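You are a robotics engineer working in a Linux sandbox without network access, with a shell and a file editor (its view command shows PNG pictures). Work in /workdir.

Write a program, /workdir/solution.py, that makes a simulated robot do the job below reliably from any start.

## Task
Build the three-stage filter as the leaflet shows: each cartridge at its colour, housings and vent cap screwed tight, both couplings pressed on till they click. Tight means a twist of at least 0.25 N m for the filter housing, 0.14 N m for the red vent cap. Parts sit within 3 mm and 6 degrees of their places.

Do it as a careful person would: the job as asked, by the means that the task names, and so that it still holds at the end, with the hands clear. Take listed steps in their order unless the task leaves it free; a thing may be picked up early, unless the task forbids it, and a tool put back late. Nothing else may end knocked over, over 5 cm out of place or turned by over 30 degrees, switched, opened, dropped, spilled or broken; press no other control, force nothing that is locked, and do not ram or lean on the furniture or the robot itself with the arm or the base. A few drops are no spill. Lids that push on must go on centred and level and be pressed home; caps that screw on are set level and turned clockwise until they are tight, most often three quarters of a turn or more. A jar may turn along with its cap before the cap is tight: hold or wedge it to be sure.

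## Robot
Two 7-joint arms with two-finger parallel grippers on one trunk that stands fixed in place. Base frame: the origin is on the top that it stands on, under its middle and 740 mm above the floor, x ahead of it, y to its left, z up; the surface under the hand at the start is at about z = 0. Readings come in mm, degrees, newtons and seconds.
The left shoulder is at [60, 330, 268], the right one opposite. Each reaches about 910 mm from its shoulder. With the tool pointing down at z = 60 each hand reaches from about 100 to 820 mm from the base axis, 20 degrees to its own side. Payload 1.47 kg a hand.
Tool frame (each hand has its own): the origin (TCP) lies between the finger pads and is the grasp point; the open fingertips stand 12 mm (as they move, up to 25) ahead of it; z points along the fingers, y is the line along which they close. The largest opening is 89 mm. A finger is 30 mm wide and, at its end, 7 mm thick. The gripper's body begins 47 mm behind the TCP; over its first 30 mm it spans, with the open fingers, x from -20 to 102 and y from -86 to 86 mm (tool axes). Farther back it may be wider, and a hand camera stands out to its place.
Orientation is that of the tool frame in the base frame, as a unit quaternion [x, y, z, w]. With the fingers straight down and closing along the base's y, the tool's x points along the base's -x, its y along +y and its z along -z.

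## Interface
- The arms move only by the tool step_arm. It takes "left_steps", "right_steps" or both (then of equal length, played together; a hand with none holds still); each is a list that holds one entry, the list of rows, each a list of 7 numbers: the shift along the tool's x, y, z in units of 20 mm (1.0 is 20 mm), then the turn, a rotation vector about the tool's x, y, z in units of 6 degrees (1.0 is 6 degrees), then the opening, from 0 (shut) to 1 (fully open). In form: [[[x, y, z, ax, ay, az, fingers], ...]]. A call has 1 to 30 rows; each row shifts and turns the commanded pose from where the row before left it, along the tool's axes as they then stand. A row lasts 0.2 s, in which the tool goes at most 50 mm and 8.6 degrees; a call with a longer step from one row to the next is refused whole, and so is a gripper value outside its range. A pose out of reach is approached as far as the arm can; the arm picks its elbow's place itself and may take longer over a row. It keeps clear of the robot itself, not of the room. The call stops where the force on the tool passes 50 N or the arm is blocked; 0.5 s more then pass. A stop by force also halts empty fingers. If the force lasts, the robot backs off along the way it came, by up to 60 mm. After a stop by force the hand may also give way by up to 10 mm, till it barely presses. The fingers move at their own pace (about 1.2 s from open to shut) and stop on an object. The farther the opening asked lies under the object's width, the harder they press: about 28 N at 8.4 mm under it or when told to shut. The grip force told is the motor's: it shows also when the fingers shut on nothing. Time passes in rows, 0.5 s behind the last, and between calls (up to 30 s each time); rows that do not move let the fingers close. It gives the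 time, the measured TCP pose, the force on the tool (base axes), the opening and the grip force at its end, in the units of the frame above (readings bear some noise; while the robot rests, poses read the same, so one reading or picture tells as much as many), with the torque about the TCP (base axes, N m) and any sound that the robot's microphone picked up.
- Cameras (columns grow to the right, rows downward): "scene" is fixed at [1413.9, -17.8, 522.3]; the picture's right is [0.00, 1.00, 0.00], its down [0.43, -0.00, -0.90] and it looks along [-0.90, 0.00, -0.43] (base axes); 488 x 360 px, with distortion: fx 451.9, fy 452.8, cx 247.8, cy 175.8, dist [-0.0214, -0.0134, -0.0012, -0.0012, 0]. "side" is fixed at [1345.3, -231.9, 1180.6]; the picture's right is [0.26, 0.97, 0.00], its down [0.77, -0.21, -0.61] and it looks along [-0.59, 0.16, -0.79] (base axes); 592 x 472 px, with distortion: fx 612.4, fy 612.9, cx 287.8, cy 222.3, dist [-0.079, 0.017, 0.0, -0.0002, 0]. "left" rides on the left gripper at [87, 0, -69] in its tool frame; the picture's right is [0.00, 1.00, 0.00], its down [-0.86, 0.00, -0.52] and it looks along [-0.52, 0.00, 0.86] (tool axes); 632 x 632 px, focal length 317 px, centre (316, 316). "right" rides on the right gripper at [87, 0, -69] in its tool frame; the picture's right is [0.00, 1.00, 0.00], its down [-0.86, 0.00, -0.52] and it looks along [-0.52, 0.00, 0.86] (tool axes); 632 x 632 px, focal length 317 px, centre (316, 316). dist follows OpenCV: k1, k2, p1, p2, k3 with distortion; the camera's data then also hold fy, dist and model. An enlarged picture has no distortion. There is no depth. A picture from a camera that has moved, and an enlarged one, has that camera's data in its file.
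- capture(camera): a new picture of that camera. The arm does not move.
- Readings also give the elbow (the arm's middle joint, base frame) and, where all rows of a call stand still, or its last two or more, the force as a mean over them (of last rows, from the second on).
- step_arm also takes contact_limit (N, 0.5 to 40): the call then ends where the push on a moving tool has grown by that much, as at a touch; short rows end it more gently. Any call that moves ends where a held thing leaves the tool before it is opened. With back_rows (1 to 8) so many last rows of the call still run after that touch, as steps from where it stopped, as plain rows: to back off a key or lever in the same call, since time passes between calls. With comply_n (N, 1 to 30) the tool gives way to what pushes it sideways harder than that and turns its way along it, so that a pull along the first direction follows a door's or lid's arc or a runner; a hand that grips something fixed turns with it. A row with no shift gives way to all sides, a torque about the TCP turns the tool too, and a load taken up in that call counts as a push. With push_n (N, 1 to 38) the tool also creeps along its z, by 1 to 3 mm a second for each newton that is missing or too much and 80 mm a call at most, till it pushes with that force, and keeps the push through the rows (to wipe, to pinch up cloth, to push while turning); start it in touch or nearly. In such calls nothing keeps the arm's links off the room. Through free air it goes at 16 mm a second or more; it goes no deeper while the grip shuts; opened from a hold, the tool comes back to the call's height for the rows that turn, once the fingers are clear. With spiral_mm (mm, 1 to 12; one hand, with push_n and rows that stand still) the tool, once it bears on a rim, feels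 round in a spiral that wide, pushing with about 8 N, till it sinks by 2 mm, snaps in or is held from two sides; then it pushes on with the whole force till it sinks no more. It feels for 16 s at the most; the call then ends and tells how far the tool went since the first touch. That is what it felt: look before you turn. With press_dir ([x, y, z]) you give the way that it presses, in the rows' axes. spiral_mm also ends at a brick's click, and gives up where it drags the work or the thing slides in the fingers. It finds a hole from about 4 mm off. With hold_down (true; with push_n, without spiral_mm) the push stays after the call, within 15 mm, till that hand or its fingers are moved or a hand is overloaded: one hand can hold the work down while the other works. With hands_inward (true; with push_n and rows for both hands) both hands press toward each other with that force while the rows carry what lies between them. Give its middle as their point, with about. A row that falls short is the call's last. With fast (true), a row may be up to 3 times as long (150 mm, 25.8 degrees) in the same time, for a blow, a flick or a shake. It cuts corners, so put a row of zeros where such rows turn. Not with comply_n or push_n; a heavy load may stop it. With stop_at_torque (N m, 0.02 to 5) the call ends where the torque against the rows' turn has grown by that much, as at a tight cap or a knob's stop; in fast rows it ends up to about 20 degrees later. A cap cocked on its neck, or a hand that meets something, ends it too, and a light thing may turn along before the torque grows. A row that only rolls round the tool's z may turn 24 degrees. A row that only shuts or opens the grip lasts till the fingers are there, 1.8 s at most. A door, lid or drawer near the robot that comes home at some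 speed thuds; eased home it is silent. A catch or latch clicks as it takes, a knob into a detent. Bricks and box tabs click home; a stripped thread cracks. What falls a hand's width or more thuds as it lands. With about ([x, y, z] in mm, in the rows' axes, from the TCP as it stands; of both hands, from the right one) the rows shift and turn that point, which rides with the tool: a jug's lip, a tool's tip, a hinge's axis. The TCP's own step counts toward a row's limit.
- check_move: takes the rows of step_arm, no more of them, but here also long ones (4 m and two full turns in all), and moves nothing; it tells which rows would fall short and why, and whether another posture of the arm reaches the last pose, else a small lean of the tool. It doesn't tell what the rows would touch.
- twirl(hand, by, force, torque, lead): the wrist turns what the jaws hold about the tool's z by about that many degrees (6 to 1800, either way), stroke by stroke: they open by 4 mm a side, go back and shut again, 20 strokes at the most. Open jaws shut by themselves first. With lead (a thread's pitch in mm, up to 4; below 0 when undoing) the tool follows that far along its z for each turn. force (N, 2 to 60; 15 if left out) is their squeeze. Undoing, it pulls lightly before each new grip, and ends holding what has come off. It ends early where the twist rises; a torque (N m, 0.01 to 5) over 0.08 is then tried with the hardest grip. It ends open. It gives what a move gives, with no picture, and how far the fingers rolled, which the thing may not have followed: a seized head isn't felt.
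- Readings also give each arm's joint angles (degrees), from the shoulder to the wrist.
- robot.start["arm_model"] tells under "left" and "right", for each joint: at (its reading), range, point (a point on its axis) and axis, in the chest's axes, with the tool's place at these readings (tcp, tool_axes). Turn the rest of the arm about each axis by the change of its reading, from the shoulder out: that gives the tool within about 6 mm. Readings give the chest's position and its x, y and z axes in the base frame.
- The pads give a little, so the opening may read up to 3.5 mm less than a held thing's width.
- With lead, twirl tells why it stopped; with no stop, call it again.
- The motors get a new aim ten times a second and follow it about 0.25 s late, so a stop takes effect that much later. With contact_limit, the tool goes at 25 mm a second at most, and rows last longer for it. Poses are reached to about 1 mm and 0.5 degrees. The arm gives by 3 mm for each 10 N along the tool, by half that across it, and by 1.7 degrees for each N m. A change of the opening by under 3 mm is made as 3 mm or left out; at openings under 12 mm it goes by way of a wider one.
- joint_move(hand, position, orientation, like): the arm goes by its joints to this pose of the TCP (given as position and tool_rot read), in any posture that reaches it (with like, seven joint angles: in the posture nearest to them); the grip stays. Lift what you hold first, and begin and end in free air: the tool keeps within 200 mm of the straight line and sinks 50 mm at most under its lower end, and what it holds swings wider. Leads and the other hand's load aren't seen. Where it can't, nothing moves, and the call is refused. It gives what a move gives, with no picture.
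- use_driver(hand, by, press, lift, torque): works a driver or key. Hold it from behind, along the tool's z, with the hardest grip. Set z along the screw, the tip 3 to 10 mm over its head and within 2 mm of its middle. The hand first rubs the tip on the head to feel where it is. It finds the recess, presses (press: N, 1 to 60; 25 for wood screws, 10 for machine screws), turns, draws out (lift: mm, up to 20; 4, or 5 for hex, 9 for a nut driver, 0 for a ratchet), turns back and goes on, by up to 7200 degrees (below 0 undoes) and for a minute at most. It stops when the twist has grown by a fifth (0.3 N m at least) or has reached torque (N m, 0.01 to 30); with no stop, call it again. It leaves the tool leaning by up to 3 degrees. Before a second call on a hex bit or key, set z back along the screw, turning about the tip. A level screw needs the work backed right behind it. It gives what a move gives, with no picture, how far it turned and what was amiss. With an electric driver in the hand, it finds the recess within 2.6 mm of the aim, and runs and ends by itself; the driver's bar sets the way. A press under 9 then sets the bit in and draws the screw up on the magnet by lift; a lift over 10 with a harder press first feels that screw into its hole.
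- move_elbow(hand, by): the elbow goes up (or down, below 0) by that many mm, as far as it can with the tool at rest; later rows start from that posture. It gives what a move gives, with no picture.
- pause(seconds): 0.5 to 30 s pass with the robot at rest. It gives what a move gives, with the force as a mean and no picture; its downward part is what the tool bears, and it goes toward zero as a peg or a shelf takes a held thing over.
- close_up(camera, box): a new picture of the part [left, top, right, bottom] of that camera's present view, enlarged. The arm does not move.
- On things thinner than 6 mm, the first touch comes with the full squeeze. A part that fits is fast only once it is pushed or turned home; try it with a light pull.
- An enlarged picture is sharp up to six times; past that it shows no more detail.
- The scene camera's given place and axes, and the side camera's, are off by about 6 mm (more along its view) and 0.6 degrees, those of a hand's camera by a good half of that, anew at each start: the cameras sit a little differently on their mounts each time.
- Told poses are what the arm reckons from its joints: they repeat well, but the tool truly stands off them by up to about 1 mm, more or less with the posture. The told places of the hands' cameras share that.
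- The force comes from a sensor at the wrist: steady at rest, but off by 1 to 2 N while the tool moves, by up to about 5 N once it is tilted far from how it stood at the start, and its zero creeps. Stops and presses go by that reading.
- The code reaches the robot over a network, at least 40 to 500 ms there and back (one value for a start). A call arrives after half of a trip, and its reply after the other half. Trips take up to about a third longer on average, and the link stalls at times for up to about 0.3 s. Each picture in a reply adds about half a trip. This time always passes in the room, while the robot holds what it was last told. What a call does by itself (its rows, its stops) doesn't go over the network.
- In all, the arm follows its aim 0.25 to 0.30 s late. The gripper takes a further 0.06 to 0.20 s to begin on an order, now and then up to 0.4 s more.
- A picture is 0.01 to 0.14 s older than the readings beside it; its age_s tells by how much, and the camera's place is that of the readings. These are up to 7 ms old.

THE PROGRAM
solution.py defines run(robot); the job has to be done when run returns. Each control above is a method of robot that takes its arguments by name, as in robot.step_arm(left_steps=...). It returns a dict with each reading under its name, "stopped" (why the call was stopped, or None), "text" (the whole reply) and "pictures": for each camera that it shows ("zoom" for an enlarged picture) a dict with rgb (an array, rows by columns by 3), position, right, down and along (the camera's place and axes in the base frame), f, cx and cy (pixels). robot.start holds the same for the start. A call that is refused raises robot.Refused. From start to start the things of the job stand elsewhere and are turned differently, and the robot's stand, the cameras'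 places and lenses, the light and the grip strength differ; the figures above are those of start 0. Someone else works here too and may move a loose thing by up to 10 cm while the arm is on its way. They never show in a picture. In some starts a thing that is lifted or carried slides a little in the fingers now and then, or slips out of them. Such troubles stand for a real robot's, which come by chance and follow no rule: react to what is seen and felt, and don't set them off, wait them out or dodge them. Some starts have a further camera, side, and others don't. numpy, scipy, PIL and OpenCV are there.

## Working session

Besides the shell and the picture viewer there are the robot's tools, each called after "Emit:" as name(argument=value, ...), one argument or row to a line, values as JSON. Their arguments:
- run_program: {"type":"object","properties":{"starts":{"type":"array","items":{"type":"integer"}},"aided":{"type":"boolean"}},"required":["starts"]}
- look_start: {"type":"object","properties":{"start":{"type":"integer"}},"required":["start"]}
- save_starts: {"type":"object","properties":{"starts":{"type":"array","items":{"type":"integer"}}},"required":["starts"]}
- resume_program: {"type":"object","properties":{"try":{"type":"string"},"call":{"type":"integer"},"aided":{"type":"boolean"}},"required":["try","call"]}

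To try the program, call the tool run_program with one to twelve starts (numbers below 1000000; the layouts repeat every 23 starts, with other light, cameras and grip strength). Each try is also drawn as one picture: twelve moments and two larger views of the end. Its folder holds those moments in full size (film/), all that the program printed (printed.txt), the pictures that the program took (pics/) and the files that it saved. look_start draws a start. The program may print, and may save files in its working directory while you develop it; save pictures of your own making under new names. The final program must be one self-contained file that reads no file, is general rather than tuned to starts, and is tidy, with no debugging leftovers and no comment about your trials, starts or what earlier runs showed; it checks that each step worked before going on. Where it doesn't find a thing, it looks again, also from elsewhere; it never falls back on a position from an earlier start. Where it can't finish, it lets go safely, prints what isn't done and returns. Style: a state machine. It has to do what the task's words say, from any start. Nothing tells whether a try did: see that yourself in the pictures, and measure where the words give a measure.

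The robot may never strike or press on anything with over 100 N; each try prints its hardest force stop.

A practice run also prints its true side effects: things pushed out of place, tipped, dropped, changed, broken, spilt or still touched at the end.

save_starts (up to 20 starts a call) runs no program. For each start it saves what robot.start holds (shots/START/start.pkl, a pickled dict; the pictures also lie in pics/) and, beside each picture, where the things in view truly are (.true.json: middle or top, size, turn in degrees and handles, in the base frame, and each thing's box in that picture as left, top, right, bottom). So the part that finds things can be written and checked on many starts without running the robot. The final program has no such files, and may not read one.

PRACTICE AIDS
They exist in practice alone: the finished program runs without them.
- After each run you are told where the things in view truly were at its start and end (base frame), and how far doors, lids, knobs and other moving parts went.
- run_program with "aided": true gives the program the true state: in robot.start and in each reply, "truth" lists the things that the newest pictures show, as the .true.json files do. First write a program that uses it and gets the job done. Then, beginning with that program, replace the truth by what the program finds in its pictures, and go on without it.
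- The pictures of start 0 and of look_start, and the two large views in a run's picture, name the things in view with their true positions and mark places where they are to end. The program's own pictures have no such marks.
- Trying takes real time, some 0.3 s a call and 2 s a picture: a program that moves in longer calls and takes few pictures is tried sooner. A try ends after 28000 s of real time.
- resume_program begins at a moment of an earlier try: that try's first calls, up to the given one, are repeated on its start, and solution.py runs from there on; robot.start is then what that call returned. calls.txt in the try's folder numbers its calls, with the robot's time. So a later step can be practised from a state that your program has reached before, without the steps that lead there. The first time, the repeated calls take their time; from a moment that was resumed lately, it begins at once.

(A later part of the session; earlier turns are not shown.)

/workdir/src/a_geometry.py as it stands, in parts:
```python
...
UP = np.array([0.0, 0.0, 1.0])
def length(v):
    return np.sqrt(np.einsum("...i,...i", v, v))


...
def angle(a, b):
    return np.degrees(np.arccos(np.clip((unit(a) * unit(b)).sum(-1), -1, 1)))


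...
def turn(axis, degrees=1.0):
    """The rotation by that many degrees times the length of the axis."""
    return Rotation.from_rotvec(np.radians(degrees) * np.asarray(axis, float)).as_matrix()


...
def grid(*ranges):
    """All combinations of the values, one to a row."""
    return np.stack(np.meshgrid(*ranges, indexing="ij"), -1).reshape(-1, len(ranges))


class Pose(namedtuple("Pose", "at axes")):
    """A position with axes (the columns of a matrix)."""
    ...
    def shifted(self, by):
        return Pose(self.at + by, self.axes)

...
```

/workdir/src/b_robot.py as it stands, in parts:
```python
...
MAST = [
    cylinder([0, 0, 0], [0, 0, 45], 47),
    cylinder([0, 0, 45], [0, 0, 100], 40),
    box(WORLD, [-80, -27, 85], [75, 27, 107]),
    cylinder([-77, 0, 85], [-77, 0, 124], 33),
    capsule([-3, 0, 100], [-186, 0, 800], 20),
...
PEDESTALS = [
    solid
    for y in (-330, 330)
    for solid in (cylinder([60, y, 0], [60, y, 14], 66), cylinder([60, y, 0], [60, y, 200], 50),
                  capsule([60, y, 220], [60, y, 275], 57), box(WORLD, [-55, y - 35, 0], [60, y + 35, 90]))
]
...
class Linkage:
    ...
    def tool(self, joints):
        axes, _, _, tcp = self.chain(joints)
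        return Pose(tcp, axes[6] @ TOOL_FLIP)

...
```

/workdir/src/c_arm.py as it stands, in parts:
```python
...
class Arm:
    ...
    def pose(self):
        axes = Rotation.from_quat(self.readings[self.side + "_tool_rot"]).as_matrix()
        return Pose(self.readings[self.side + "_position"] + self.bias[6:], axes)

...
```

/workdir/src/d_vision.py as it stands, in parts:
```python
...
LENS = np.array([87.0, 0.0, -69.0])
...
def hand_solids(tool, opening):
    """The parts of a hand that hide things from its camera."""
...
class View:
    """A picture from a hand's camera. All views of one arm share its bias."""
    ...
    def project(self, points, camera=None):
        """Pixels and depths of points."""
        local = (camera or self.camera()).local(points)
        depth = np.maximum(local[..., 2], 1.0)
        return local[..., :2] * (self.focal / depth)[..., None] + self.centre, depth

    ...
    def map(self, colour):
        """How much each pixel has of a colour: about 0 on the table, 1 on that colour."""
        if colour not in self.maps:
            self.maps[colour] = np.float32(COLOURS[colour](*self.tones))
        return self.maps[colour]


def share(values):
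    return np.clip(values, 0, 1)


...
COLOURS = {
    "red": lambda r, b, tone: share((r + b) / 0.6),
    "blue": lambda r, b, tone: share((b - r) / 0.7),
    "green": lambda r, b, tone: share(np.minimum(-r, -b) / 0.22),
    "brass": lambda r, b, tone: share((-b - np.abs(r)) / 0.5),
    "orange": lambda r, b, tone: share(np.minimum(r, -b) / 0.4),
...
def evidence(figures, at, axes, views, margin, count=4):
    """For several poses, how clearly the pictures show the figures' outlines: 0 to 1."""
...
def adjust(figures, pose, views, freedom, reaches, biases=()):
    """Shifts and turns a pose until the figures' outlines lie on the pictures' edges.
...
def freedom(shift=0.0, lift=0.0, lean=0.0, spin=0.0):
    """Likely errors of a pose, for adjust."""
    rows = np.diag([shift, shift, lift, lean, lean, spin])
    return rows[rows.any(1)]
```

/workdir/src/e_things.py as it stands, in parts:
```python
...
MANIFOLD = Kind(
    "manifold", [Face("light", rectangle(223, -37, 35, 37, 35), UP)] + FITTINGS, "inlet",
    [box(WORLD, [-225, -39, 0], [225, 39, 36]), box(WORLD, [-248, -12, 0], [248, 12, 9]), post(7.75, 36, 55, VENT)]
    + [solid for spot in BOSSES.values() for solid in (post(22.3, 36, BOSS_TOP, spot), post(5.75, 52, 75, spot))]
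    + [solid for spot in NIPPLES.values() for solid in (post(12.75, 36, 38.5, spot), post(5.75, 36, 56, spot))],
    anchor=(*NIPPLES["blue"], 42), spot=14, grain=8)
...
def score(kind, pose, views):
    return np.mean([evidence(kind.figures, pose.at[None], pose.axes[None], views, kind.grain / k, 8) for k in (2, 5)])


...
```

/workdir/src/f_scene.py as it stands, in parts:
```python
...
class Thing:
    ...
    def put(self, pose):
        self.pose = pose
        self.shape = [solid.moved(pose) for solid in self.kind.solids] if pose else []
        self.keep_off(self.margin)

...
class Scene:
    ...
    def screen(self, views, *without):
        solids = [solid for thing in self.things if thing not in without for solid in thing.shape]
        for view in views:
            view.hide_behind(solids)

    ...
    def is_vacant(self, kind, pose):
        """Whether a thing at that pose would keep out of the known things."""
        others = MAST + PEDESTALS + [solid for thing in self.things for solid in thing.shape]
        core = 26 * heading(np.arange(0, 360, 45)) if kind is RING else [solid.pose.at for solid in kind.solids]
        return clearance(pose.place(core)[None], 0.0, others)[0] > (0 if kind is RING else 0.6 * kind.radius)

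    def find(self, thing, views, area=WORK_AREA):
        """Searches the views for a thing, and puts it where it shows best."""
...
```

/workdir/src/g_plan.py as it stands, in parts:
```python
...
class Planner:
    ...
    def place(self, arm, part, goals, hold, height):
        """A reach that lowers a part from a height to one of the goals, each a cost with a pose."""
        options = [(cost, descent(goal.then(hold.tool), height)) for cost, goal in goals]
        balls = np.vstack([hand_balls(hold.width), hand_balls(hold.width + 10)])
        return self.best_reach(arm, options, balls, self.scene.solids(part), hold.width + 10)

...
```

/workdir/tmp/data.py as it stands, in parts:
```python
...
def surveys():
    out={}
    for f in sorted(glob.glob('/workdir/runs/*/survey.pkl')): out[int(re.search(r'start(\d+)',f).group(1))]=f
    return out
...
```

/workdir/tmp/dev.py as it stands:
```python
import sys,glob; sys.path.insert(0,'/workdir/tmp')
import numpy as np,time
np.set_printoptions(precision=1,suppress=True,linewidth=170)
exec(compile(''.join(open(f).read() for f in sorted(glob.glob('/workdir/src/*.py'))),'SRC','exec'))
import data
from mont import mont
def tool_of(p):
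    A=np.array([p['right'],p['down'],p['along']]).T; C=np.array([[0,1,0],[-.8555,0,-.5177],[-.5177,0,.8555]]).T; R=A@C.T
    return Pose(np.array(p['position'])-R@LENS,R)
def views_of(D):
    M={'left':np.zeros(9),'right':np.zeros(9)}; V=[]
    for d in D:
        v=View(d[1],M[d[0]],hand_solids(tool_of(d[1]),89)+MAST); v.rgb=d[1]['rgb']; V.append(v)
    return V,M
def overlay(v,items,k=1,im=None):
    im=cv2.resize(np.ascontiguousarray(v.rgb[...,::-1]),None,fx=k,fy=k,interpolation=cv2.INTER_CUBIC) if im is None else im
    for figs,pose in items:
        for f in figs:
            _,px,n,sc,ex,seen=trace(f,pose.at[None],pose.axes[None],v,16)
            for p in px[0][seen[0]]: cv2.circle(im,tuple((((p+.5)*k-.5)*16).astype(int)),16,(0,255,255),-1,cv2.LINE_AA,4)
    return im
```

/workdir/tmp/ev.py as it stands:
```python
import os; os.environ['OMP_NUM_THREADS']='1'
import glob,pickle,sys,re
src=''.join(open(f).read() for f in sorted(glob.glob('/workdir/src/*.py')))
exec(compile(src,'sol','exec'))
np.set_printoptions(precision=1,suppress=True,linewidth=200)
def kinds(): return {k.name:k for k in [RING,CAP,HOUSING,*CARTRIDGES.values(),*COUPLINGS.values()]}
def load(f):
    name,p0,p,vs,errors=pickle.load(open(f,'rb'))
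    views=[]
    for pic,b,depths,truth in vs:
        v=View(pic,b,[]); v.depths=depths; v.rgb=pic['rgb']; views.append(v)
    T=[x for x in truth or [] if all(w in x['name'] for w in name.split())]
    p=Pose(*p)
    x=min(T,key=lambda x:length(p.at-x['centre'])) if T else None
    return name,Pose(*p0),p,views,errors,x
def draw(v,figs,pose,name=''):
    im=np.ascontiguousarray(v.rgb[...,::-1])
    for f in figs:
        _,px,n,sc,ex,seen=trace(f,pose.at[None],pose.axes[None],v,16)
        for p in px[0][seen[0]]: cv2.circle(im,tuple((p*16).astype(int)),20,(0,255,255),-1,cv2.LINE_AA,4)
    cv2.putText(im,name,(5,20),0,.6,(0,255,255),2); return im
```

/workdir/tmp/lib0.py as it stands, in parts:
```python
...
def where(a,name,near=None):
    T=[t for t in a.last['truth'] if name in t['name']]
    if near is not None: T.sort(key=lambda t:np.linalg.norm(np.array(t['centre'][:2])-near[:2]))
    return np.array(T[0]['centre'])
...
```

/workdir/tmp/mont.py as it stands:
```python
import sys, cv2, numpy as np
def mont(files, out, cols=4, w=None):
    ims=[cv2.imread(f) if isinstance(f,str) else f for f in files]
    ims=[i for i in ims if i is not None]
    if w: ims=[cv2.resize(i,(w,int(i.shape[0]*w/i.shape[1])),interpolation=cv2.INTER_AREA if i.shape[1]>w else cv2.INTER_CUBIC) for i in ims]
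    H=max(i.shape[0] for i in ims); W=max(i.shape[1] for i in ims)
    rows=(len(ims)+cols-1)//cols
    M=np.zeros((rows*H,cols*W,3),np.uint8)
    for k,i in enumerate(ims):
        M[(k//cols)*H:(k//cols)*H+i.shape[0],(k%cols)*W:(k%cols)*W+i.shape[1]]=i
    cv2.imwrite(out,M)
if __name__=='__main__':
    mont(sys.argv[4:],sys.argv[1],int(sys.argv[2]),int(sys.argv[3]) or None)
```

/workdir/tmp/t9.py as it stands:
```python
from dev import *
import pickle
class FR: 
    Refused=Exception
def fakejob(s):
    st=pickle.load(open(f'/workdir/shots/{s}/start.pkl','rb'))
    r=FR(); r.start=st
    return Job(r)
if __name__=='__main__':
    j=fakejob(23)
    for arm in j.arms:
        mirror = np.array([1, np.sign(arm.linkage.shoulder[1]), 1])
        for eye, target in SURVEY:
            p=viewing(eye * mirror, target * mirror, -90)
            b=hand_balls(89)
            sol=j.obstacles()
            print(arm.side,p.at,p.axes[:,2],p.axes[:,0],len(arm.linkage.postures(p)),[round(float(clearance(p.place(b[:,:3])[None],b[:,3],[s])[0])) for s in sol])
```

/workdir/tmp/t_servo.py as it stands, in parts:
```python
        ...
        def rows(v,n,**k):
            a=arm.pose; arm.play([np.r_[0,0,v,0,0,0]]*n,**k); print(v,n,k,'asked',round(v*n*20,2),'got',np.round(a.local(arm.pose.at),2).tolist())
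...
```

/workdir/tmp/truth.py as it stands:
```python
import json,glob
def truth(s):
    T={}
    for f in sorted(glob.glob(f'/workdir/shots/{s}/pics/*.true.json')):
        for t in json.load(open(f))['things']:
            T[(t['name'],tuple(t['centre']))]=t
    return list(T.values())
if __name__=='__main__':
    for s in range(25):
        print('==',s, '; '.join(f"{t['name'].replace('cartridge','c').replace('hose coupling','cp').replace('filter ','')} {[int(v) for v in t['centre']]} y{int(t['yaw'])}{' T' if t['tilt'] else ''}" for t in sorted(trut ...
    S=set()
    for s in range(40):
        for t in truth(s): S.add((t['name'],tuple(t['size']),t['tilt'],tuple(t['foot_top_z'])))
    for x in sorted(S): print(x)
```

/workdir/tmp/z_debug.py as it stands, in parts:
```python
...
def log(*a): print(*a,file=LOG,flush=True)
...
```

View /workdir/tmp/m.png

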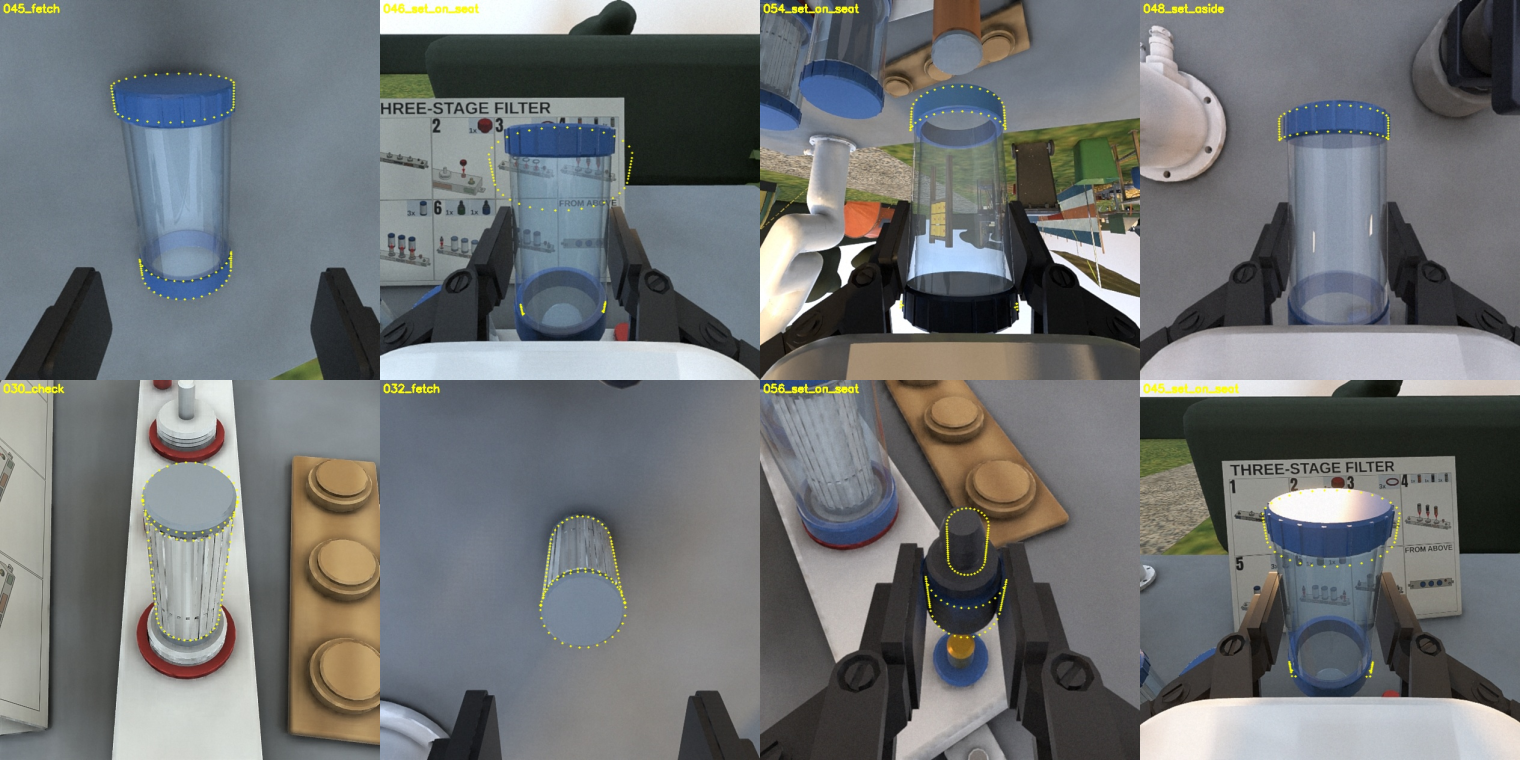

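```bash
cd /workdir && cat tmp/sl.py; for s in inspect fetch check; do echo "white $s: $(grep -h "_$s white" runs/0[3-5]*/log.txt | grep -o 'sc=[-0-9.]*' | cut -c4- | sort | tr '\n' ' ')"; done; for k in black orange housing "blue coup" "green coup" vent seal; do for s in inspect fetch check; do echo "$k $s: $(grep -h "_$s $k" runs/0[4-5]*/log.txt | grep -o 'sc=[-0-9.]*' | cut -c4- | sort | head -6| tr '\n' ' ')"; done; done
```

```text
import sys; sys.path.insert(0,'tmp')
from ev import *
K=kinds()
for f in sorted(glob.glob('runs/0[34]*/m_*_set_[oa]*.pkl')):
    try: name,p0,p,views,errors,x=load(f)
    except Exception as e: print(f,e); continue
    if x is None: continue
    d=np.array(x['centre'])-p0.at
    t0=angle(p0.axes[:,2],UP)
    if length(d)>2.3 or abs(t0-x['tilt'])>2.5 or length(p.at-p0.at)>0:
        print(f[5:-4],name[:8],'true-prior',d,'tilt',round(t0),x['tilt'],'est',p.at-p0.at,'sc %.2f %.2f'%(score(K[name],p0,views),score(K[name],p,views)))
print(len(glob.glob('runs/0[34]*/m_*_set_[oa]*.pkl')))
white inspect: 0.26 0.27 0.34 0.35 0.35 0.36 0.37 0.38 0.38 0.38 0.38 0.38 0.41 0.42 0.46 0.46 0.49 0.49 0.51 0.51 0.51 0.51 0.51 0.51 0.51 0.52 0.52 0.52 0.52 0.53 0.53 0.54 0.54 0.55 0.55 0.55 0.55 0.56 0.56 0.60 0.60 0.62 0.62 
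white fetch: 0.26 0.27 0.31 0.38 0.38 0.40 0.41 0.43 0.45 0.46 0.46 0.47 0.48 0.50 0.50 0.52 0.52 0.53 0.53 0.53 0.54 0.68 
white check: 0.11 0.14 0.25 0.32 0.33 0.34 0.35 0.37 0.37 0.38 0.39 0.39 0.41 0.43 0.54 0.56 0.57 0.58 0.59 0.63 0.65 
black inspect: 0.62 0.62 0.62 0.62 0.63 0.63 
black fetch: 0.57 0.63 0.64 0.66 0.66 0.67 
black check: 0.58 0.59 0.61 0.62 0.63 0.64 
orange inspect: 0.57 0.58 0.59 0.59 0.60 0.60 
orange fetch: 0.55 0.58 0.59 0.59 0.60 0.61 
orange check: 0.58 0.61 0.62 0.62 0.64 0.65 
housing inspect: 0.50 0.51 0.52 0.52 0.52 0.53 
housing fetch: -0.00 0.40 0.45 0.45 0.45 0.46 
housing check: 0.33 0.47 0.49 0.49 0.50 0.50 
blue coup inspect: 0.48 0.48 0.48 0.50 0.50 0.51 
blue coup fetch: 0.40 0.41 0.42 0.42 0.43 0.44 
blue coup check: 0.38 0.43 0.44 0.44 0.45 0.51 
green coup inspect: 0.30 0.30 0.31 0.31 0.40 0.48 
green coup fetch: 0.35 0.35 0.39 0.40 0.40 0.46 
green coup check: 0.16 0.19 0.23 0.26 0.45 0.52 
vent inspect: 0.76 0.76 0.77 0.77 0.78 0.79 
vent fetch: 0.79 0.80 0.80 0.81 0.81 0.81 
vent check: 0.72 0.72 0.72 0.73 0.73 0.73 
seal inspect: 
seal fetch: 
seal check: 0.61 0.61 0.61 0.61 0.61 0.61 
```

```bash
cd /workdir && cat > tmp/w1.py <<'E'
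import sys; sys.path.insert(0,'tmp')
from ev import *
K=kinds(); k=K['white cartridge']; rows=[]
for lg in sorted(glob.glob('runs/0[3-5]*/log.txt')):
    for l in open(lg):
        m=re.match(r'  (\d+_(?:inspect|fetch|check)) white cartridge ok=\w+ sc=([-\d.]+)',l)
        if m and os.path.exists(f:=lg[:-7]+'m_'+m.group(1)+'.pkl'): rows.append((float(m.group(2)),f))
rows.sort(); pickle.dump(rows,open('tmp/white.pkl','wb'))
ims=[]
for s,f in rows[:8]+rows[-2:]:
    name,p0,p,views,errors,x=load(f); v=views[-1]
    c=v.project(p.at)[0]; d=v.project(p.at)[1]; h=int(70*v.focal/d)
    def crop(im): return cv2.resize(cv2.getRectSubPix(im,(2*h,2*h),tuple(map(float,c))),(300,300))
    a=crop(np.ascontiguousarray(v.rgb[...,::-1])); cv2.putText(a,f'{s} {f[5:-4]}',(2,14),0,.42,(0,255,255),1)
    ims.append(a)
cv2.imwrite('tmp/m.png',np.vstack([np.hstack(ims[:5]),np.hstack(ims[5:])]))
print(len(rows))
E
python3 tmp/w1.py
```

```text
86
```

View /workdir/tmp/m.png

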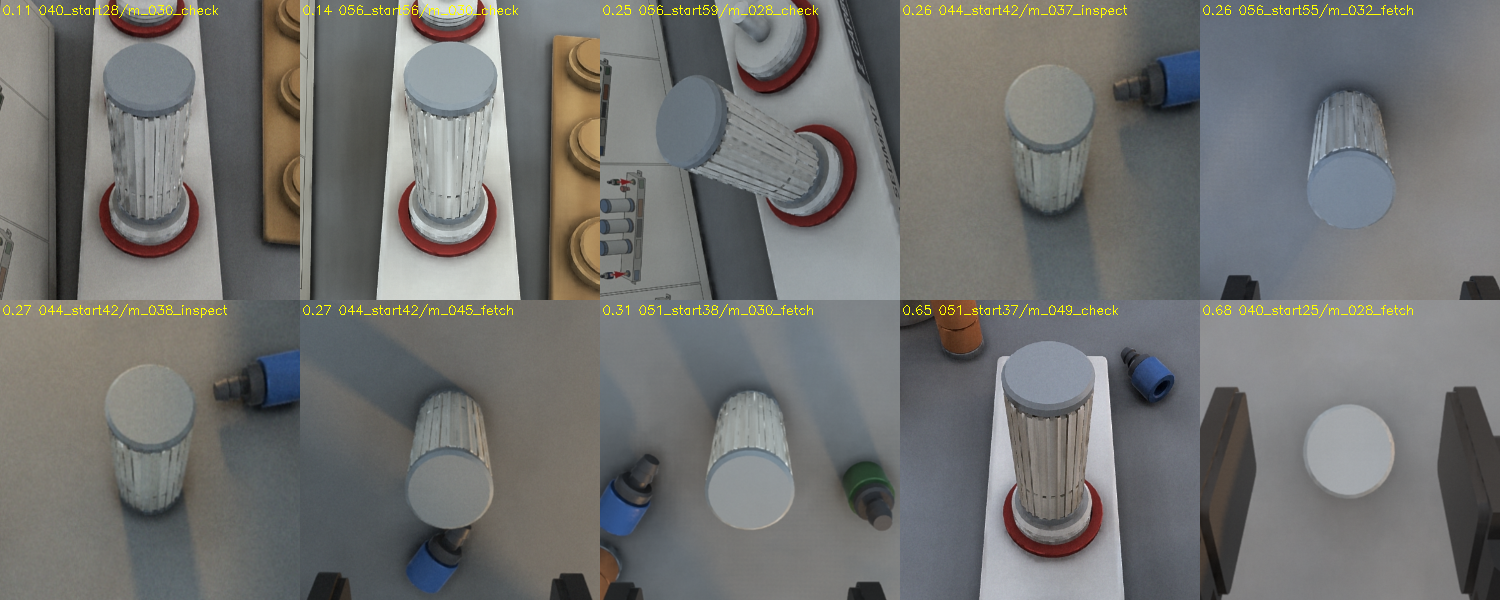

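```bash
cd /workdir && cat tmp/data.py; ls runs/*/calib.pkl | wc -l; ls runs/*/calib.pkl | sed 's/runs.//; s/.calib.pkl//' | tr '\n' ' '; sed -n 1,40p tmp/t6.py
```

```text
import pickle,glob,numpy as np,sys,re
sys.path.insert(0,'/workdir/tmp')
from truth import truth
def surveys():
    out={}
    for f in sorted(glob.glob('/workdir/runs/*/survey.pkl')): out[int(re.search(r'start(\d+)',f).group(1))]=f
    return out
def load(s):
    D=pickle.load(open(surveys()[s],'rb')); T={(t['name'],tuple(t['centre'])):t for t in truth(s%23)}
    for d in D:
        for t in d[2] or []: T[(t['name'],tuple(t['centre']))]=t
    return D,sorted(T.values(),key=lambda t:t['name'])
def proj(j,P):
    Y=(np.array(P,float)-np.array(j['position']))@np.array([j['right'],j['down'],j['along']]).T
    return Y[...,:2]/Y[...,2:]*j['f']+[j['cx']-.5,j['cy']-.5]
30
032_start23 036_start23 036_start24 039_start23 039_start24 039_start25 039_start27 040_start23 040_start25 040_start27 040_start28 040_start29 040_start30 040_start31 044_start31 044_start34 044_start37 044_start38 044_start42 051_start31 051_start34 051_start37 051_start38 051_start42 056_start55 056_start56 056_start58 056_start59 056_start62 056_start63 from dev import *
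def body(L,q):
    axes,elbow,wrist,tcp=L.chain(q); S=L.shoulder
    B=[(level(S)+UP*z,47) for z in (40,100,160)]
    B+=[(S+axes[0]@[0,y,z],r) for y,z,r in SH0]
    B+=[(S+axes[1]@[0,y,z],r) for y,z,r in SH1]
    B+=[(S+axes[2]@[x,y,z],r) for x,y,z,r in SH2]
    B+=[(wrist+axes[3]@[x,y,z],r) for x,y,z,r in SH3]
    return B
SH0=[(0,-60,52),(0,0,55)]; SH1=[(70,0,55),(60,70,55),(20,140,55),(0,190,52)]; SH2=[(52.5,0,293,55)]; SH3=[]
ims=[]
for s,idx in((14,0),(14,1),(14,4),(14,5)):
    D,T=data.load(s); V,M=views_of(D); v=V[idx]; rd=D[idx][3]; k=1.2
    im=overlay(v,[],k)
    for side in('left','right'):
        L=Linkage(side); q=np.array(rd[side+'_joint angles'])
        print(s,idx,side,q)
        for c,r in body(L,q):
            px,d=v.project(c)
            if d>60: cv2.circle(im,tuple((px*k).astype(int)),int(r*v.focal/d*k),(0,0,255),1,cv2.LINE_AA)
    ims.append(im[150:])
mont(ims,'o.png',2)
```

```bash
cd /workdir && cat > tmp/w2.py <<'E'
# margins of the true candidates over false ones, on all surveys
import sys; sys.path.insert(0,'/workdir/tmp')
from t9 import *
from truth import truth
def sets():
    for s,f in data.surveys().items():
        yield f'{s}s',s,lambda s=s:(lambda V,M:(V,list(M.values())))(*views_of(data.load(s)[0]))
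    seen=set()
    for f in sorted(glob.glob('/workdir/runs/*/calib.pkl'))[::-1]:
        s=int(f.split('start')[1].split('/')[0])
        if s in seen: continue
        seen.add(s)
        def mk(f=f):
            M=[np.zeros(9),np.zeros(9)]; V=[]
            for pic,i,d in pickle.load(open(f,'rb'))[:8]:
                if pic['rgb'].shape[0]==632 and abs(pic['f']-317)<15: v=View(pic,M[i],hand_solids(tool_of(pic),89)+MAST+PEDESTALS); v.rgb=pic['rgb']; V.append(v)
            return V,M
        yield f'{s}c',s,mk
def prepared(s,mk):
    V,M=mk(); S=Scene()
    S.find(S.manifold,V); S.screen(V,S.manifold)
    S.manifold.put(adjust(MANIFOLD.figures,S.manifold.pose,V,freedom(shift=10,spin=2),[10,6,4],M))
    return V,M,S
if __name__=='__main__':
  for n,(name,s,mk) in enumerate(sets()):
    if n%2!=int(sys.argv[1]): continue
    V,M,S=prepared(s,mk); T=truth(s%23); line=name; up=S.usual_poses
    for t in S.things[1:]:
        got=[]
        def spy(k,v,a): got[:]=up(k,v,a); return got
        S.usual_poses=spy
        S.find(t,V); p=t.pose; t.put(None)
        C=[np.array(x['centre'][:2]) for x in T if all(w in x['name'] for w in t.kind.name.split())]
        r=[(score(t.kind,q,V),min([length(q.at[:2]-c) for c in C],default=0)<15) for q in got if S.is_vacant(t.kind,q)]
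        a=max([x for x,ok in r if ok],default=0); b=max([x for x,ok in r if not ok],default=0)
        t.put(p)
        if t.kind.name[:2] in('wh','gr') or a<0.4 or b>0.2 and a-b<0.25: line+=f' {t.kind.name[:6]} {a:.2f}/{b:.2f}'
    print(line,flush=True)
E
cd tmp; export OMP_NUM_THREADS=1; (timeout 560 python3 w2.py 0 > a.txt 2>&1 & timeout 560 python3 w2.py 1 > b.txt 2>&1; wait; cat a.txt b.txt)
```

```text
15s housin 0.53/0.28 white  0.50/0.26 blue c 0.45/0.34 green  0.30/0.16
8s leafle 0.56/0.37 orange 0.46/0.30 white  0.57/0.20 blue c 0.50/0.30 green  0.52/0.39
24s leafle 0.70/0.47 seal b 0.65/0.44 white  0.56/0.28 blue c 0.54/0.30 green  0.52/0.30
27s leafle 0.47/0.27 seal b 0.53/0.32 housin 0.40/0.09 housin 0.30/0.09 housin 0.30/0.20 white  0.37/0.21 blue c 0.32/0.27 green  0.32/0.29
29s seal b 0.65/0.45 orange 0.49/0.28 white  0.57/0.21 blue c 0.28/0.33 green  0.60/0.00
32s leafle 0.45/0.32 seal b 0.61/0.41 orange 0.55/0.31 white  0.51/0.00 blue c 0.38/0.25 green  0.47/0.28
34s leafle 0.54/0.42 seal b 0.58/0.36 white  0.48/0.20 blue c 0.41/0.33 green  0.30/0.16
36s white  0.59/0.21 blue c 0.52/0.31 green  0.56/0.29
16s leafle 0.48/0.33 white  0.49/0.18 blue c 0.45/0.29 green  0.23/0.17
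18s leafle 0.68/0.44 seal b 0.63/0.45 white  0.57/0.23 blue c 0.46/0.30 green  0.53/0.37
20s leafle 0.59/0.35 seal b 0.67/0.43 white  0.59/0.24 blue c 0.45/0.32 green  0.57/0.37
22s leafle 0.67/0.47 seal b 0.66/0.42 white  0.55/0.21 blue c 0.48/0.30 green  0.57/0.37
62c leafle 0.49/0.36 seal b 0.65/0.43 white  0.55/0.31 blue c 0.44/0.29 green  0.29/0.18
58c leafle 0.59/0.42 seal b 0.65/0.43 orange 0.53/0.31 white  0.44/0.31 blue c 0.45/0.35 green  0.30/0.19
55c leafle 0.36/0.27 seal b 0.64/0.41 orange 0.53/0.32 white  0.48/0.28 blue c 0.46/0.30 green  0.47/0.31
38c white  0.36/0.23 blue c 0.44/0.35 green  0.24/0.17
34c leafle 0.54/0.42 seal b 0.58/0.35 white  0.46/0.32 blue c 0.43/0.32 green  0.30/0.19
30c leafle 0.65/0.41 housin 0.51/0.34 white  0.47/0.27 green  0.31/0.19
28c seal b 0.59/0.42 white  0.60/0.22 blue c 0.47/0.32 green  0.54/0.39
25c seal b 0.60/0.39 white  0.51/0.22 blue c 0.41/0.26 green  0.35/0.19
24c white  0.55/0.33 blue c 0.53/0.33 green  0.49/0.30
2s leafle 0.58/0.36 seal b 0.65/0.47 white  0.44/0.19 green  0.34/0.24
23s leafle 0.46/0.28 seal b 0.68/0.44 housin 0.44/0.21 white  0.56/0.20 blue c 0.45/0.29 green  0.55/0.37
26s leafle 0.54/0.37 seal b 0.67/0.45 white  0.55/0.21 blue c 0.44/0.32 green  0.56/0.35
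28s seal b 0.59/0.41 white  0.61/0.21 blue c 0.48/0.30 green  0.55/0.36
30s leafle 0.65/0.41 white  0.50/0.22 blue c 0.47/0.28 green  0.34/0.18
33s leafle 0.55/0.35 seal b 0.69/0.44 orange 0.61/0.40 white  0.50/0.23 blue c 0.49/0.32 green  0.55/0.37
35s leafle 0.58/0.40 seal b 0.61/0.37 white  0.49/0.20 blue c 0.48/0.33 green  0.36/0.18
14s leafle 0.51/0.32 seal b 0.66/0.42 white  0.44/0.00 blue c 0.48/0.36 green  0.45/0.32
17s leafle 0.60/0.35 seal b 0.65/0.45 white  0.48/0.19 blue c 0.41/0.28 green  0.36/0.20
19s leafle 0.61/0.49 seal b 0.63/0.40 white  0.54/0.22 blue c 0.50/0.33 green  0.51/0.36
21s seal b 0.67/0.43 white  0.26/0.24 blue c 0.56/0.31 green  0.60/0.41
63c white  0.41/0.21 blue c 0.39/0.27 green  0.23/0.18
59c leafle 0.59/0.34 white  0.58/0.27 blue c 0.47/0.29 green  0.56/0.32
56c leafle 0.55/0.34 white  0.59/0.25 blue c 0.45/0.28 green  0.52/0.36
42c leafle 0.53/0.40 seal b 0.64/0.43 white  0.32/0.27 blue c 0.44/0.29 green  0.49/0.31
37c leafle 0.46/0.25 seal b 0.70/0.46 white  0.52/0.22 blue c 0.50/0.40 green  0.48/0.37
31c leafle 0.62/0.38 orange 0.44/0.30 white  0.61/0.28 blue c 0.47/0.31 green  0.51/0.29
29c seal b 0.65/0.44 orange 0.50/0.27 white  0.55/0.21 blue c 0.29/0.33 green  0.58/0.00
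27c leafle 0.49/0.26 seal b 0.53/0.30 housin 0.39/0.09 housin 0.31/0.09 housin 0.30/0.14 white  0.37/0.27 blue c 0.32/0.27 green  0.33/0.27
23c leafle 0.48/0.28 white  0.56/0.24 blue c 0.47/0.29 green  0.56/0.37
```

```bash
cd /workdir && for f in runs/0*/log.txt; do grep -B1 "heard: snap" $f | grep -v "^--" | grep -v snap | sed -E 's/.*F \[ *([-0-9.]+) +([-0-9.]+) +([-0-9.]+) *\].*/\3/' | tr '\n' ' ' | sed "s|^|${f:5:11}: |"; done; echo; grep -h "blocked" runs/0*/log.txt | grep -v SETB | cut -c1-110 | head
```

```text
040_start23: 17.9 18.9 040_start25: 25.7 040_start28: 17. 040_start30: 25.7 27.8 042_start28: 21.4 044_start42: 25.3 051_start37: 23.7 27.2 056_start55: 23.1 28.6 056_start56: 21.8 29.8 056_start58: 25. 18.7 056_start59: 21.5 24.7 056_start62: 24.4 23.4 
    #587 step_arm right [ 575.4 -197.6   84.1] F [-0.3  0.6 -1.3] o 55.2 stopped in row 22 (right hand): the a
    #866 step_arm right [701.3 -21.7  94.6] F [1.8 0.4 2.3] o 12.0 stopped in row 1 (right hand): the arm was 
    #913 step_arm right [700.8 -21.9  94.5] F [ 1.1 -0.7  2. ] o 12.0 stopped in row 1 (right hand): the arm w
    #960 step_arm right [700.7 -21.8  94.5] F [1.6 0.3 2.6] o 12.0 stopped in row 1 (right hand): the arm was 
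    #1009 step_arm right [700.5 -22.2  94.5] F [1.4 0.  2.1] o 12.0 stopped in row 1 (right hand): the arm was
```

```bash
cd /workdir && cat > tmp/sl2.py <<'E'
import sys; sys.path.insert(0,'tmp')
from ev import *
from mont import mont
K=kinds()
def tool_of(v):
    C=np.array([[0,1,0],[-.8555,0,-.5177],[-.5177,0,.8555]]).T; R=v.told.axes@C.T
    return Pose(v.told.at-R@LENS,R)
def slid(kind,pose,view,tool):
    y=tool.axes[:,1]; axis=pose.axes[:,2]; side=np.cross(y,axis)
    grip=pose.at+axis*((tool.place([0,0,12])-pose.at)@axis)
    G=grid(np.arange(-40,41,4),np.arange(-24,25,3),np.arange(-6,7,3))
    turns=turn(y*G[:,:1]); at=grip+turns@(pose.at-grip)+G[:,1:2]*(turns@axis)+G[:,2:]*side
    ev=evidence(kind.figures,at,turns@pose.axes,[view],2.5)-length(G/[300,200,60])
    out=[]
    for _ in range(3):
        b=ev.argmax(); out.append(Pose(at[b],turns[b]@pose.axes)); ev[length((G-G[b])/[8,6,6])<1.5]=-1
    return out
ims=[]
F=sorted(glob.glob('runs/0[345]*/m_*_set_[oa]*.pkl')); n=0
for f in F:
    try: name,p0,p,views,errors,x=load(f)
    except Exception as e: print(f,e); continue
    if x is None: continue
    k=K[name]; v=views[0]; tool=tool_of(v); n+=1
    to_base=np.kron(np.eye(2),tool.axes.T); inp=(np.diag([3,0,3,0,5,0])@to_base)[::2]
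    c=[adjust(k.figures,g,[v],inp,(4,2,1.2)) for g in slid(k,p0,v,tool)]
    sc=[score(k,q,[v]) for q in c]; q=c[int(np.argmax(sc))]; s0=score(k,p0,[v])
    E=lambda q:(length(np.array(x['centre'])-q.at),angle(q.axes[:,2],UP)-x['tilt'])
    bad=E(p0)[0]>2.5 or abs(E(p0)[1])>2.5
    if bad or max(sc)>s0+0.1:
        print('BAD' if bad else '   ',f[5:-4].replace('start','').replace('_set_on_seat',''),name[:8],'prior %.1f %.0f'%E(p0),'old %.1f %.0f'%E(p),'new %.1f %.0f'%E(q),'sc %.2f %.2f %.2f'%(s0,score(k,p,[v]),max(sc)),'mv %.1f %.0f'%(length(q.at-p0.at),angle(q.axes[:,2],p0.axes[:,2])))
print(n)
E
OMP_NUM_THREADS=1 python3 tmp/sl2.py
```

```text
runs/032_start23/m_003_set_on_seat.pkl operands could not be broadcast together with shapes (3,) (0,) 
BAD 039_24/m_027 black ca prior 6.9 -1 old 2.6 1 new 3.0 1 sc 0.33 0.55 0.56 mv 9.6 2
    039_24/m_037 housing prior 1.3 -2 old 1.8 -0 new 1.5 -1 sc 0.43 0.57 0.56 mv 2.1 1
BAD 039_24/m_040 housing prior 1.3 -179 old 1.8 -179 new 1.2 -179 sc 0.54 0.55 0.55 mv 1.1 0
BAD 039_24/m_044 housing prior 1.4 -180 old 0.1 -180 new 9.0 -168 sc 0.78 0.74 0.78 mv 9.8 12
BAD 039_24/m_048 housing prior 1.2 -180 old 1.0 -179 new 9.9 -167 sc 0.57 0.81 0.80 mv 10.9 13
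BAD 039_24/m_049_set_aside housing prior 4.7 0 old 2.9 2 new 4.6 -6 sc 0.30 0.69 0.57 mv 8.5 6
BAD 039_24/m_052 housing prior 1.5 -179 old 0.6 -178 new 9.6 -167 sc 0.65 0.81 0.80 mv 10.0 12
    039_24/m_056 housing prior 0.2 0 old 0.3 0 new 0.2 0 sc 0.69 0.78 0.83 mv 0.2 0
BAD 040_23/m_046 housing prior 2.7 0 old 3.0 0 new 4.4 2 sc 0.31 0.35 0.39 mv 4.9 2
BAD 040_23/m_057 blue cou prior 2.8 0 old 3.2 3 new 5.2 12 sc 0.18 0.29 0.37 mv 4.1 11
BAD 040_25/m_055 blue cou prior 2.5 -1 old 2.3 -1 new 22.6 3 sc 0.17 0.18 0.53 mv 24.6 5
    040_28/m_053 blue cou prior 2.4 -1 old 1.2 -1 new 9.7 3 sc 0.13 0.18 0.38 mv 7.6 4
    040_29/m_041 housing prior 1.9 0 old 1.5 0 new 1.6 1 sc 0.33 0.39 0.43 mv 3.0 1
    040_30/m_060 blue cou prior 1.5 0 old 1.5 0 new 7.3 10 sc 0.20 0.20 0.48 mv 6.2 10
    040_30/m_069 green co prior 0.8 -1 old 0.8 -1 new 13.4 9 sc 0.17 0.17 0.39 mv 14.0 10
    044_34/m_033 white ca prior 0.7 0 old 3.3 0 new 22.8 27 sc 0.27 0.30 0.40 mv 23.3 27
    044_34/m_060 blue cou prior 2.1 -1 old 2.8 14 new 2.8 22 sc 0.10 0.32 0.40 mv 3.2 23
BAD 044_34/m_061_set_aside blue cou prior 3.6 -15 old 3.6 -15 new 3.7 -14 sc 0.29 0.29 0.33 mv 3.8 1
    044_34/m_064 blue cou prior 1.3 0 old 4.9 0 new 10.5 10 sc 0.07 0.12 0.39 mv 11.1 9
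BAD 044_34/m_065_set_aside blue cou prior 4.8 -1 old 4.8 -1 new 5.2 -6 sc 0.13 0.13 0.31 mv 2.7 4
BAD 044_34/m_068 blue cou prior 3.0 0 old 5.5 0 new 7.0 6 sc 0.10 0.24 0.45 mv 8.2 6
BAD 044_37/m_043 housing prior 2.8 0 old 2.8 0 new 7.3 8 sc 0.69 0.69 0.79 mv 7.1 8
    044_37/m_046 housing prior 1.4 0 old 1.4 0 new 7.5 1 sc 0.36 0.36 0.46 mv 7.5 1
    044_37/m_054 blue cou prior 2.2 0 old 4.0 11 new 5.9 17 sc 0.13 0.32 0.33 mv 7.2 18
BAD 044_37/m_055_set_aside blue cou prior 4.0 -11 old 4.0 -11 new 22.3 -31 sc 0.33 0.33 0.40 mv 23.6 20
    044_37/m_058 blue cou prior 1.8 -1 old 5.0 -1 new 9.9 2 sc 0.19 0.24 0.46 mv 8.3 3
BAD 044_37/m_059_set_aside blue cou prior 5.5 0 old 10.6 3 new 5.6 -9 sc 0.09 0.14 0.27 mv 10.2 9
    044_37/m_062 blue cou prior 1.5 0 old 4.4 0 new 8.1 4 sc 0.12 0.18 0.41 mv 6.9 4
BAD 044_37/m_063_set_aside blue cou prior 5.1 -0 old 14.8 -0 new 18.4 -6 sc 0.08 0.10 0.24 mv 23.2 6
    044_37/m_066 blue cou prior 1.4 0 old 3.4 0 new 11.1 3 sc 0.18 0.20 0.40 mv 11.4 3
BAD 044_37/m_067_set_aside blue cou prior 4.0 0 old 5.3 4 new 5.0 -8 sc 0.09 0.15 0.34 mv 8.7 8
    044_37/m_070 blue cou prior 1.6 -1 old 4.5 -1 new 9.6 3 sc 0.12 0.22 0.39 mv 8.1 4
BAD 044_37/m_071_set_aside blue cou prior 5.0 0 old 5.0 0 new 13.8 -7 sc 0.11 0.11 0.01 mv 18.3 7
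BAD 044_42/m_003 vent cap prior 2.9 0 old 2.9 0 new 3.9 5 sc 0.22 0.49 0.49 mv 4.6 5
    044_42/m_004_set_aside vent cap prior 1.8 -1 old 0.5 -1 new 0.9 2 sc 0.51 0.74 0.73 mv 2.4 3
BAD 044_42/m_066 housing prior 2.8 0 old 2.8 0 new 1.4 0 sc 0.67 0.67 0.73 mv 2.0 0
    044_42/m_071 blue cou prior 0.8 0 old 4.9 17 new 9.5 31 sc 0.19 0.37 0.39 mv 9.2 31
BAD 044_42/m_072_set_aside blue cou prior 7.7 -18 old 7.7 -18 new 32.9 -27 sc 0.27 0.27 0.36 mv 26.4 9
    044_42/m_075 blue cou prior 1.5 -1 old 1.7 -0 new 17.4 4 sc 0.04 0.10 0.45 mv 17.1 5
    044_42/m_077_set_aside green co prior 1.2 -0 old 1.5 -0 new 2.2 -0 sc 0.52 0.72 0.72 mv 3.0 0
BAD 044_42/m_080 green co prior 3.3 -2 old 9.7 -2 new 13.6 8 sc 0.12 0.30 0.52 mv 14.0 10
BAD 051_31/m_042_set_aside black ca prior 10.6 -9 old 10.6 -9 new 36.6 28 sc 0.06 0.06 0.36 mv 39.8 37
BAD 051_31/m_043_set_aside black ca prior 9.5 -6 old 9.5 -6 new 14.9 13 sc 0.09 0.09 0.33 mv 15.7 19
BAD 051_31/m_044_set_aside black ca prior 8.9 -3 old 8.9 -3 new 3.1 -3 sc 0.16 0.16 0.35 mv 11.0 0
BAD 051_31/m_045_set_aside black ca prior 8.1 -2 old 8.1 -2 new 3.8 -2 sc 0.20 0.20 0.40 mv 10.2 0
BAD 051_31/m_046_set_aside black ca prior 7.6 -2 old 7.6 -2 new 4.7 -1 sc 0.24 0.24 0.43 mv 11.6 1
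    051_37/m_003 vent cap prior 1.1 0 old 1.1 0 new 4.2 20 sc 0.53 0.53 0.66 mv 4.4 20
    051_37/m_043 white ca prior 0.5 -1 old 0.5 -1 new 9.8 3 sc 0.37 0.37 0.47 mv 9.3 4
BAD 051_37/m_044_set_aside white ca prior 3.2 -5 old 3.2 -5 new 12.6 13 sc 0.24 0.24 0.42 mv 14.4 18
    051_37/m_071 blue cou prior 1.6 0 old 1.6 0 new 3.9 17 sc 0.12 0.12 0.37 mv 4.7 17
    051_37/m_073 green co prior 0.9 0 old 0.9 0 new 14.3 28 sc 0.16 0.16 0.45 mv 14.4 28
BAD 051_38/m_032_set_aside white ca prior 3.4 -1 old 3.4 -1 new 2.3 1 sc 0.28 0.28 0.31 mv 1.9 3
BAD 051_38/m_040_set_aside black ca prior 4.3 -3 old 4.3 -3 new 9.9 2 sc 0.35 0.35 0.45 mv 6.8 5
BAD 051_38/m_048_set_aside orange c prior 1.3 -5 old 1.3 -5 new 2.0 0 sc 0.25 0.25 0.41 mv 3.1 5
    056_55/m_048 housing prior 1.6 -2 old 2.4 -2 new 6.9 10 sc 0.60 0.80 0.82 mv 6.6 12
BAD 056_55/m_054 housing prior 2.9 -2 old 5.5 -2 new 7.5 3 sc 0.21 0.46 0.41 mv 5.6 5
    056_55/m_061 green co prior 0.6 -1 old 0.6 -1 new 15.3 7 sc 0.13 0.13 0.37 mv 14.8 8
    056_56/m_045 housing prior 1.6 0 old 1.6 0 new 1.3 1 sc 0.37 0.37 0.48 mv 2.7 1
    056_56/m_048_set_aside housing prior 2.4 0 old 5.6 0 new 3.6 -4 sc 0.36 0.48 0.50 mv 4.5 4
    056_56/m_051 housing prior 1.2 0 old 1.0 0 new 1.2 2 sc 0.68 0.81 0.85 mv 0.0 2
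    056_56/m_056 blue cou prior 2.0 0 old 2.0 0 new 23.8 27 sc 0.05 0.05 0.34 mv 24.4 27
BAD 056_58/m_045 housing prior 3.9 -3 old 3.9 -3 new 14.1 19 sc 0.21 0.21 0.49 mv 12.2 22
    056_58/m_050 blue cou prior 2.0 0 old 2.0 0 new 7.6 7 sc 0.15 0.15 0.46 mv 6.9 8
BAD 056_59/m_034 orange c prior 3.7 0 old 3.7 0 new 0.8 0 sc 0.41 0.41 0.47 mv 4.0 0
BAD 056_59/m_040 housing prior 3.2 -1 old 3.2 -1 new 5.8 6 sc 0.69 0.69 0.81 mv 6.3 7
BAD 056_59/m_046 housing prior 7.3 -21 old 7.3 -21 new 3.5 -8 sc 0.16 0.16 0.54 mv 7.7 13
    056_59/m_051 blue cou prior 2.5 0 old 2.5 0 new 3.4 15 sc 0.14 0.14 0.36 mv 5.4 16
    056_59/m_056 green co prior 2.0 0 old 2.0 0 new 2.1 0 sc 0.30 0.30 0.43 mv 2.6 1
    056_62/m_047 housing prior 1.2 0 old 1.2 0 new 4.7 7 sc 0.58 0.58 0.78 mv 3.6 6
    056_62/m_054 blue cou prior 1.6 0 old 1.6 0 new 10.7 2 sc -0.01 -0.01 0.46 mv 11.9 3
    056_62/m_056 green co prior 1.1 0 old 1.1 0 new 5.9 5 sc 0.38 0.38 0.53 mv 6.9 6
198
```

```bash
cd /workdir && cat > tmp/w3.py <<'E'
import sys; sys.path.insert(0,'tmp')
from ev import *
K=kinds(); k=K['white cartridge']; rows=pickle.load(open('tmp/white.pkl','rb'))
def morph(v,op,n): return cv2.morphologyEx(np.float32(v),op,cv2.getStructuringElement(cv2.MORPH_ELLIPSE,(n,n)))
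def pleated(tone,t=0.06,c=15,o=15):
    lines=morph(tone,cv2.MORPH_BLACKHAT,7)
    return share(morph(morph(lines,cv2.MORPH_CLOSE,c),cv2.MORPH_OPEN,o)/t-0.4)
cream=COLOURS['cream']
def both(r,b,tone):
    return np.maximum(cream(r,b,tone),np.where((p:=pleated(tone)*(np.hypot(r,b)<0.3))>0,p,-1))
if __name__=='__main__':
  ims=[];ms=[]
  for s,f in rows[:7]:
    name,p0,p,views,errors,x=load(f); v=views[-1]
    c=v.project(p.at)[0]; d=v.project(p.at)[1]; h=int(70*v.focal/d)
    def crop(im): return cv2.resize(cv2.getRectSubPix(im,(2*h,2*h),tuple(map(float,c))),(215,215))
    g=lambda m:cv2.cvtColor(np.uint8(np.clip(m*150+70,0,255)),cv2.COLOR_GRAY2BGR)
    ims.append(np.vstack([crop(np.ascontiguousarray(v.rgb[...,::-1])),crop(g(cream(*v.tones))),crop(g(pleated(v.tones[2])))]))
  cv2.imwrite('tmp/m.png',np.hstack(ims))
  for fn in(cream,both):
    COLOURS['cream']=fn; S=[];E=[]
    for s,f in rows:
        name,p0,p,views,errors,x=load(f)
        q=adjust(k.figures,p0.shifted(np.array([1.5,-1.5,0])),views,errors,(8,4,2,1.2)); S.append(score(k,q,views))
        if x: E.append(length((q.at-x['centre'])[:2]))
    print(np.round(S[:14],2).tolist(),np.round(np.percentile(S,[0,10,50]),2).tolist(),np.round(np.percentile(E,[50,90,100]),2).tolist())
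E
OMP_NUM_THREADS=1 python3 tmp/w3.py
```

```text
[0.15, 0.15, 0.23, 0.27, 0.26, 0.26, 0.27, 0.31, 0.33, 0.35, 0.33, 0.34, 0.38, 0.33] [0.15, 0.33, 0.49] [0.9, 1.6, 2.61]
[0.31, 0.35, 0.41, 0.28, 0.26, 0.28, 0.37, 0.29, 0.39, 0.41, 0.26, 0.28, 0.41, 0.28] [0.2, 0.28, 0.42] [0.98, 1.98, 2.99]
```

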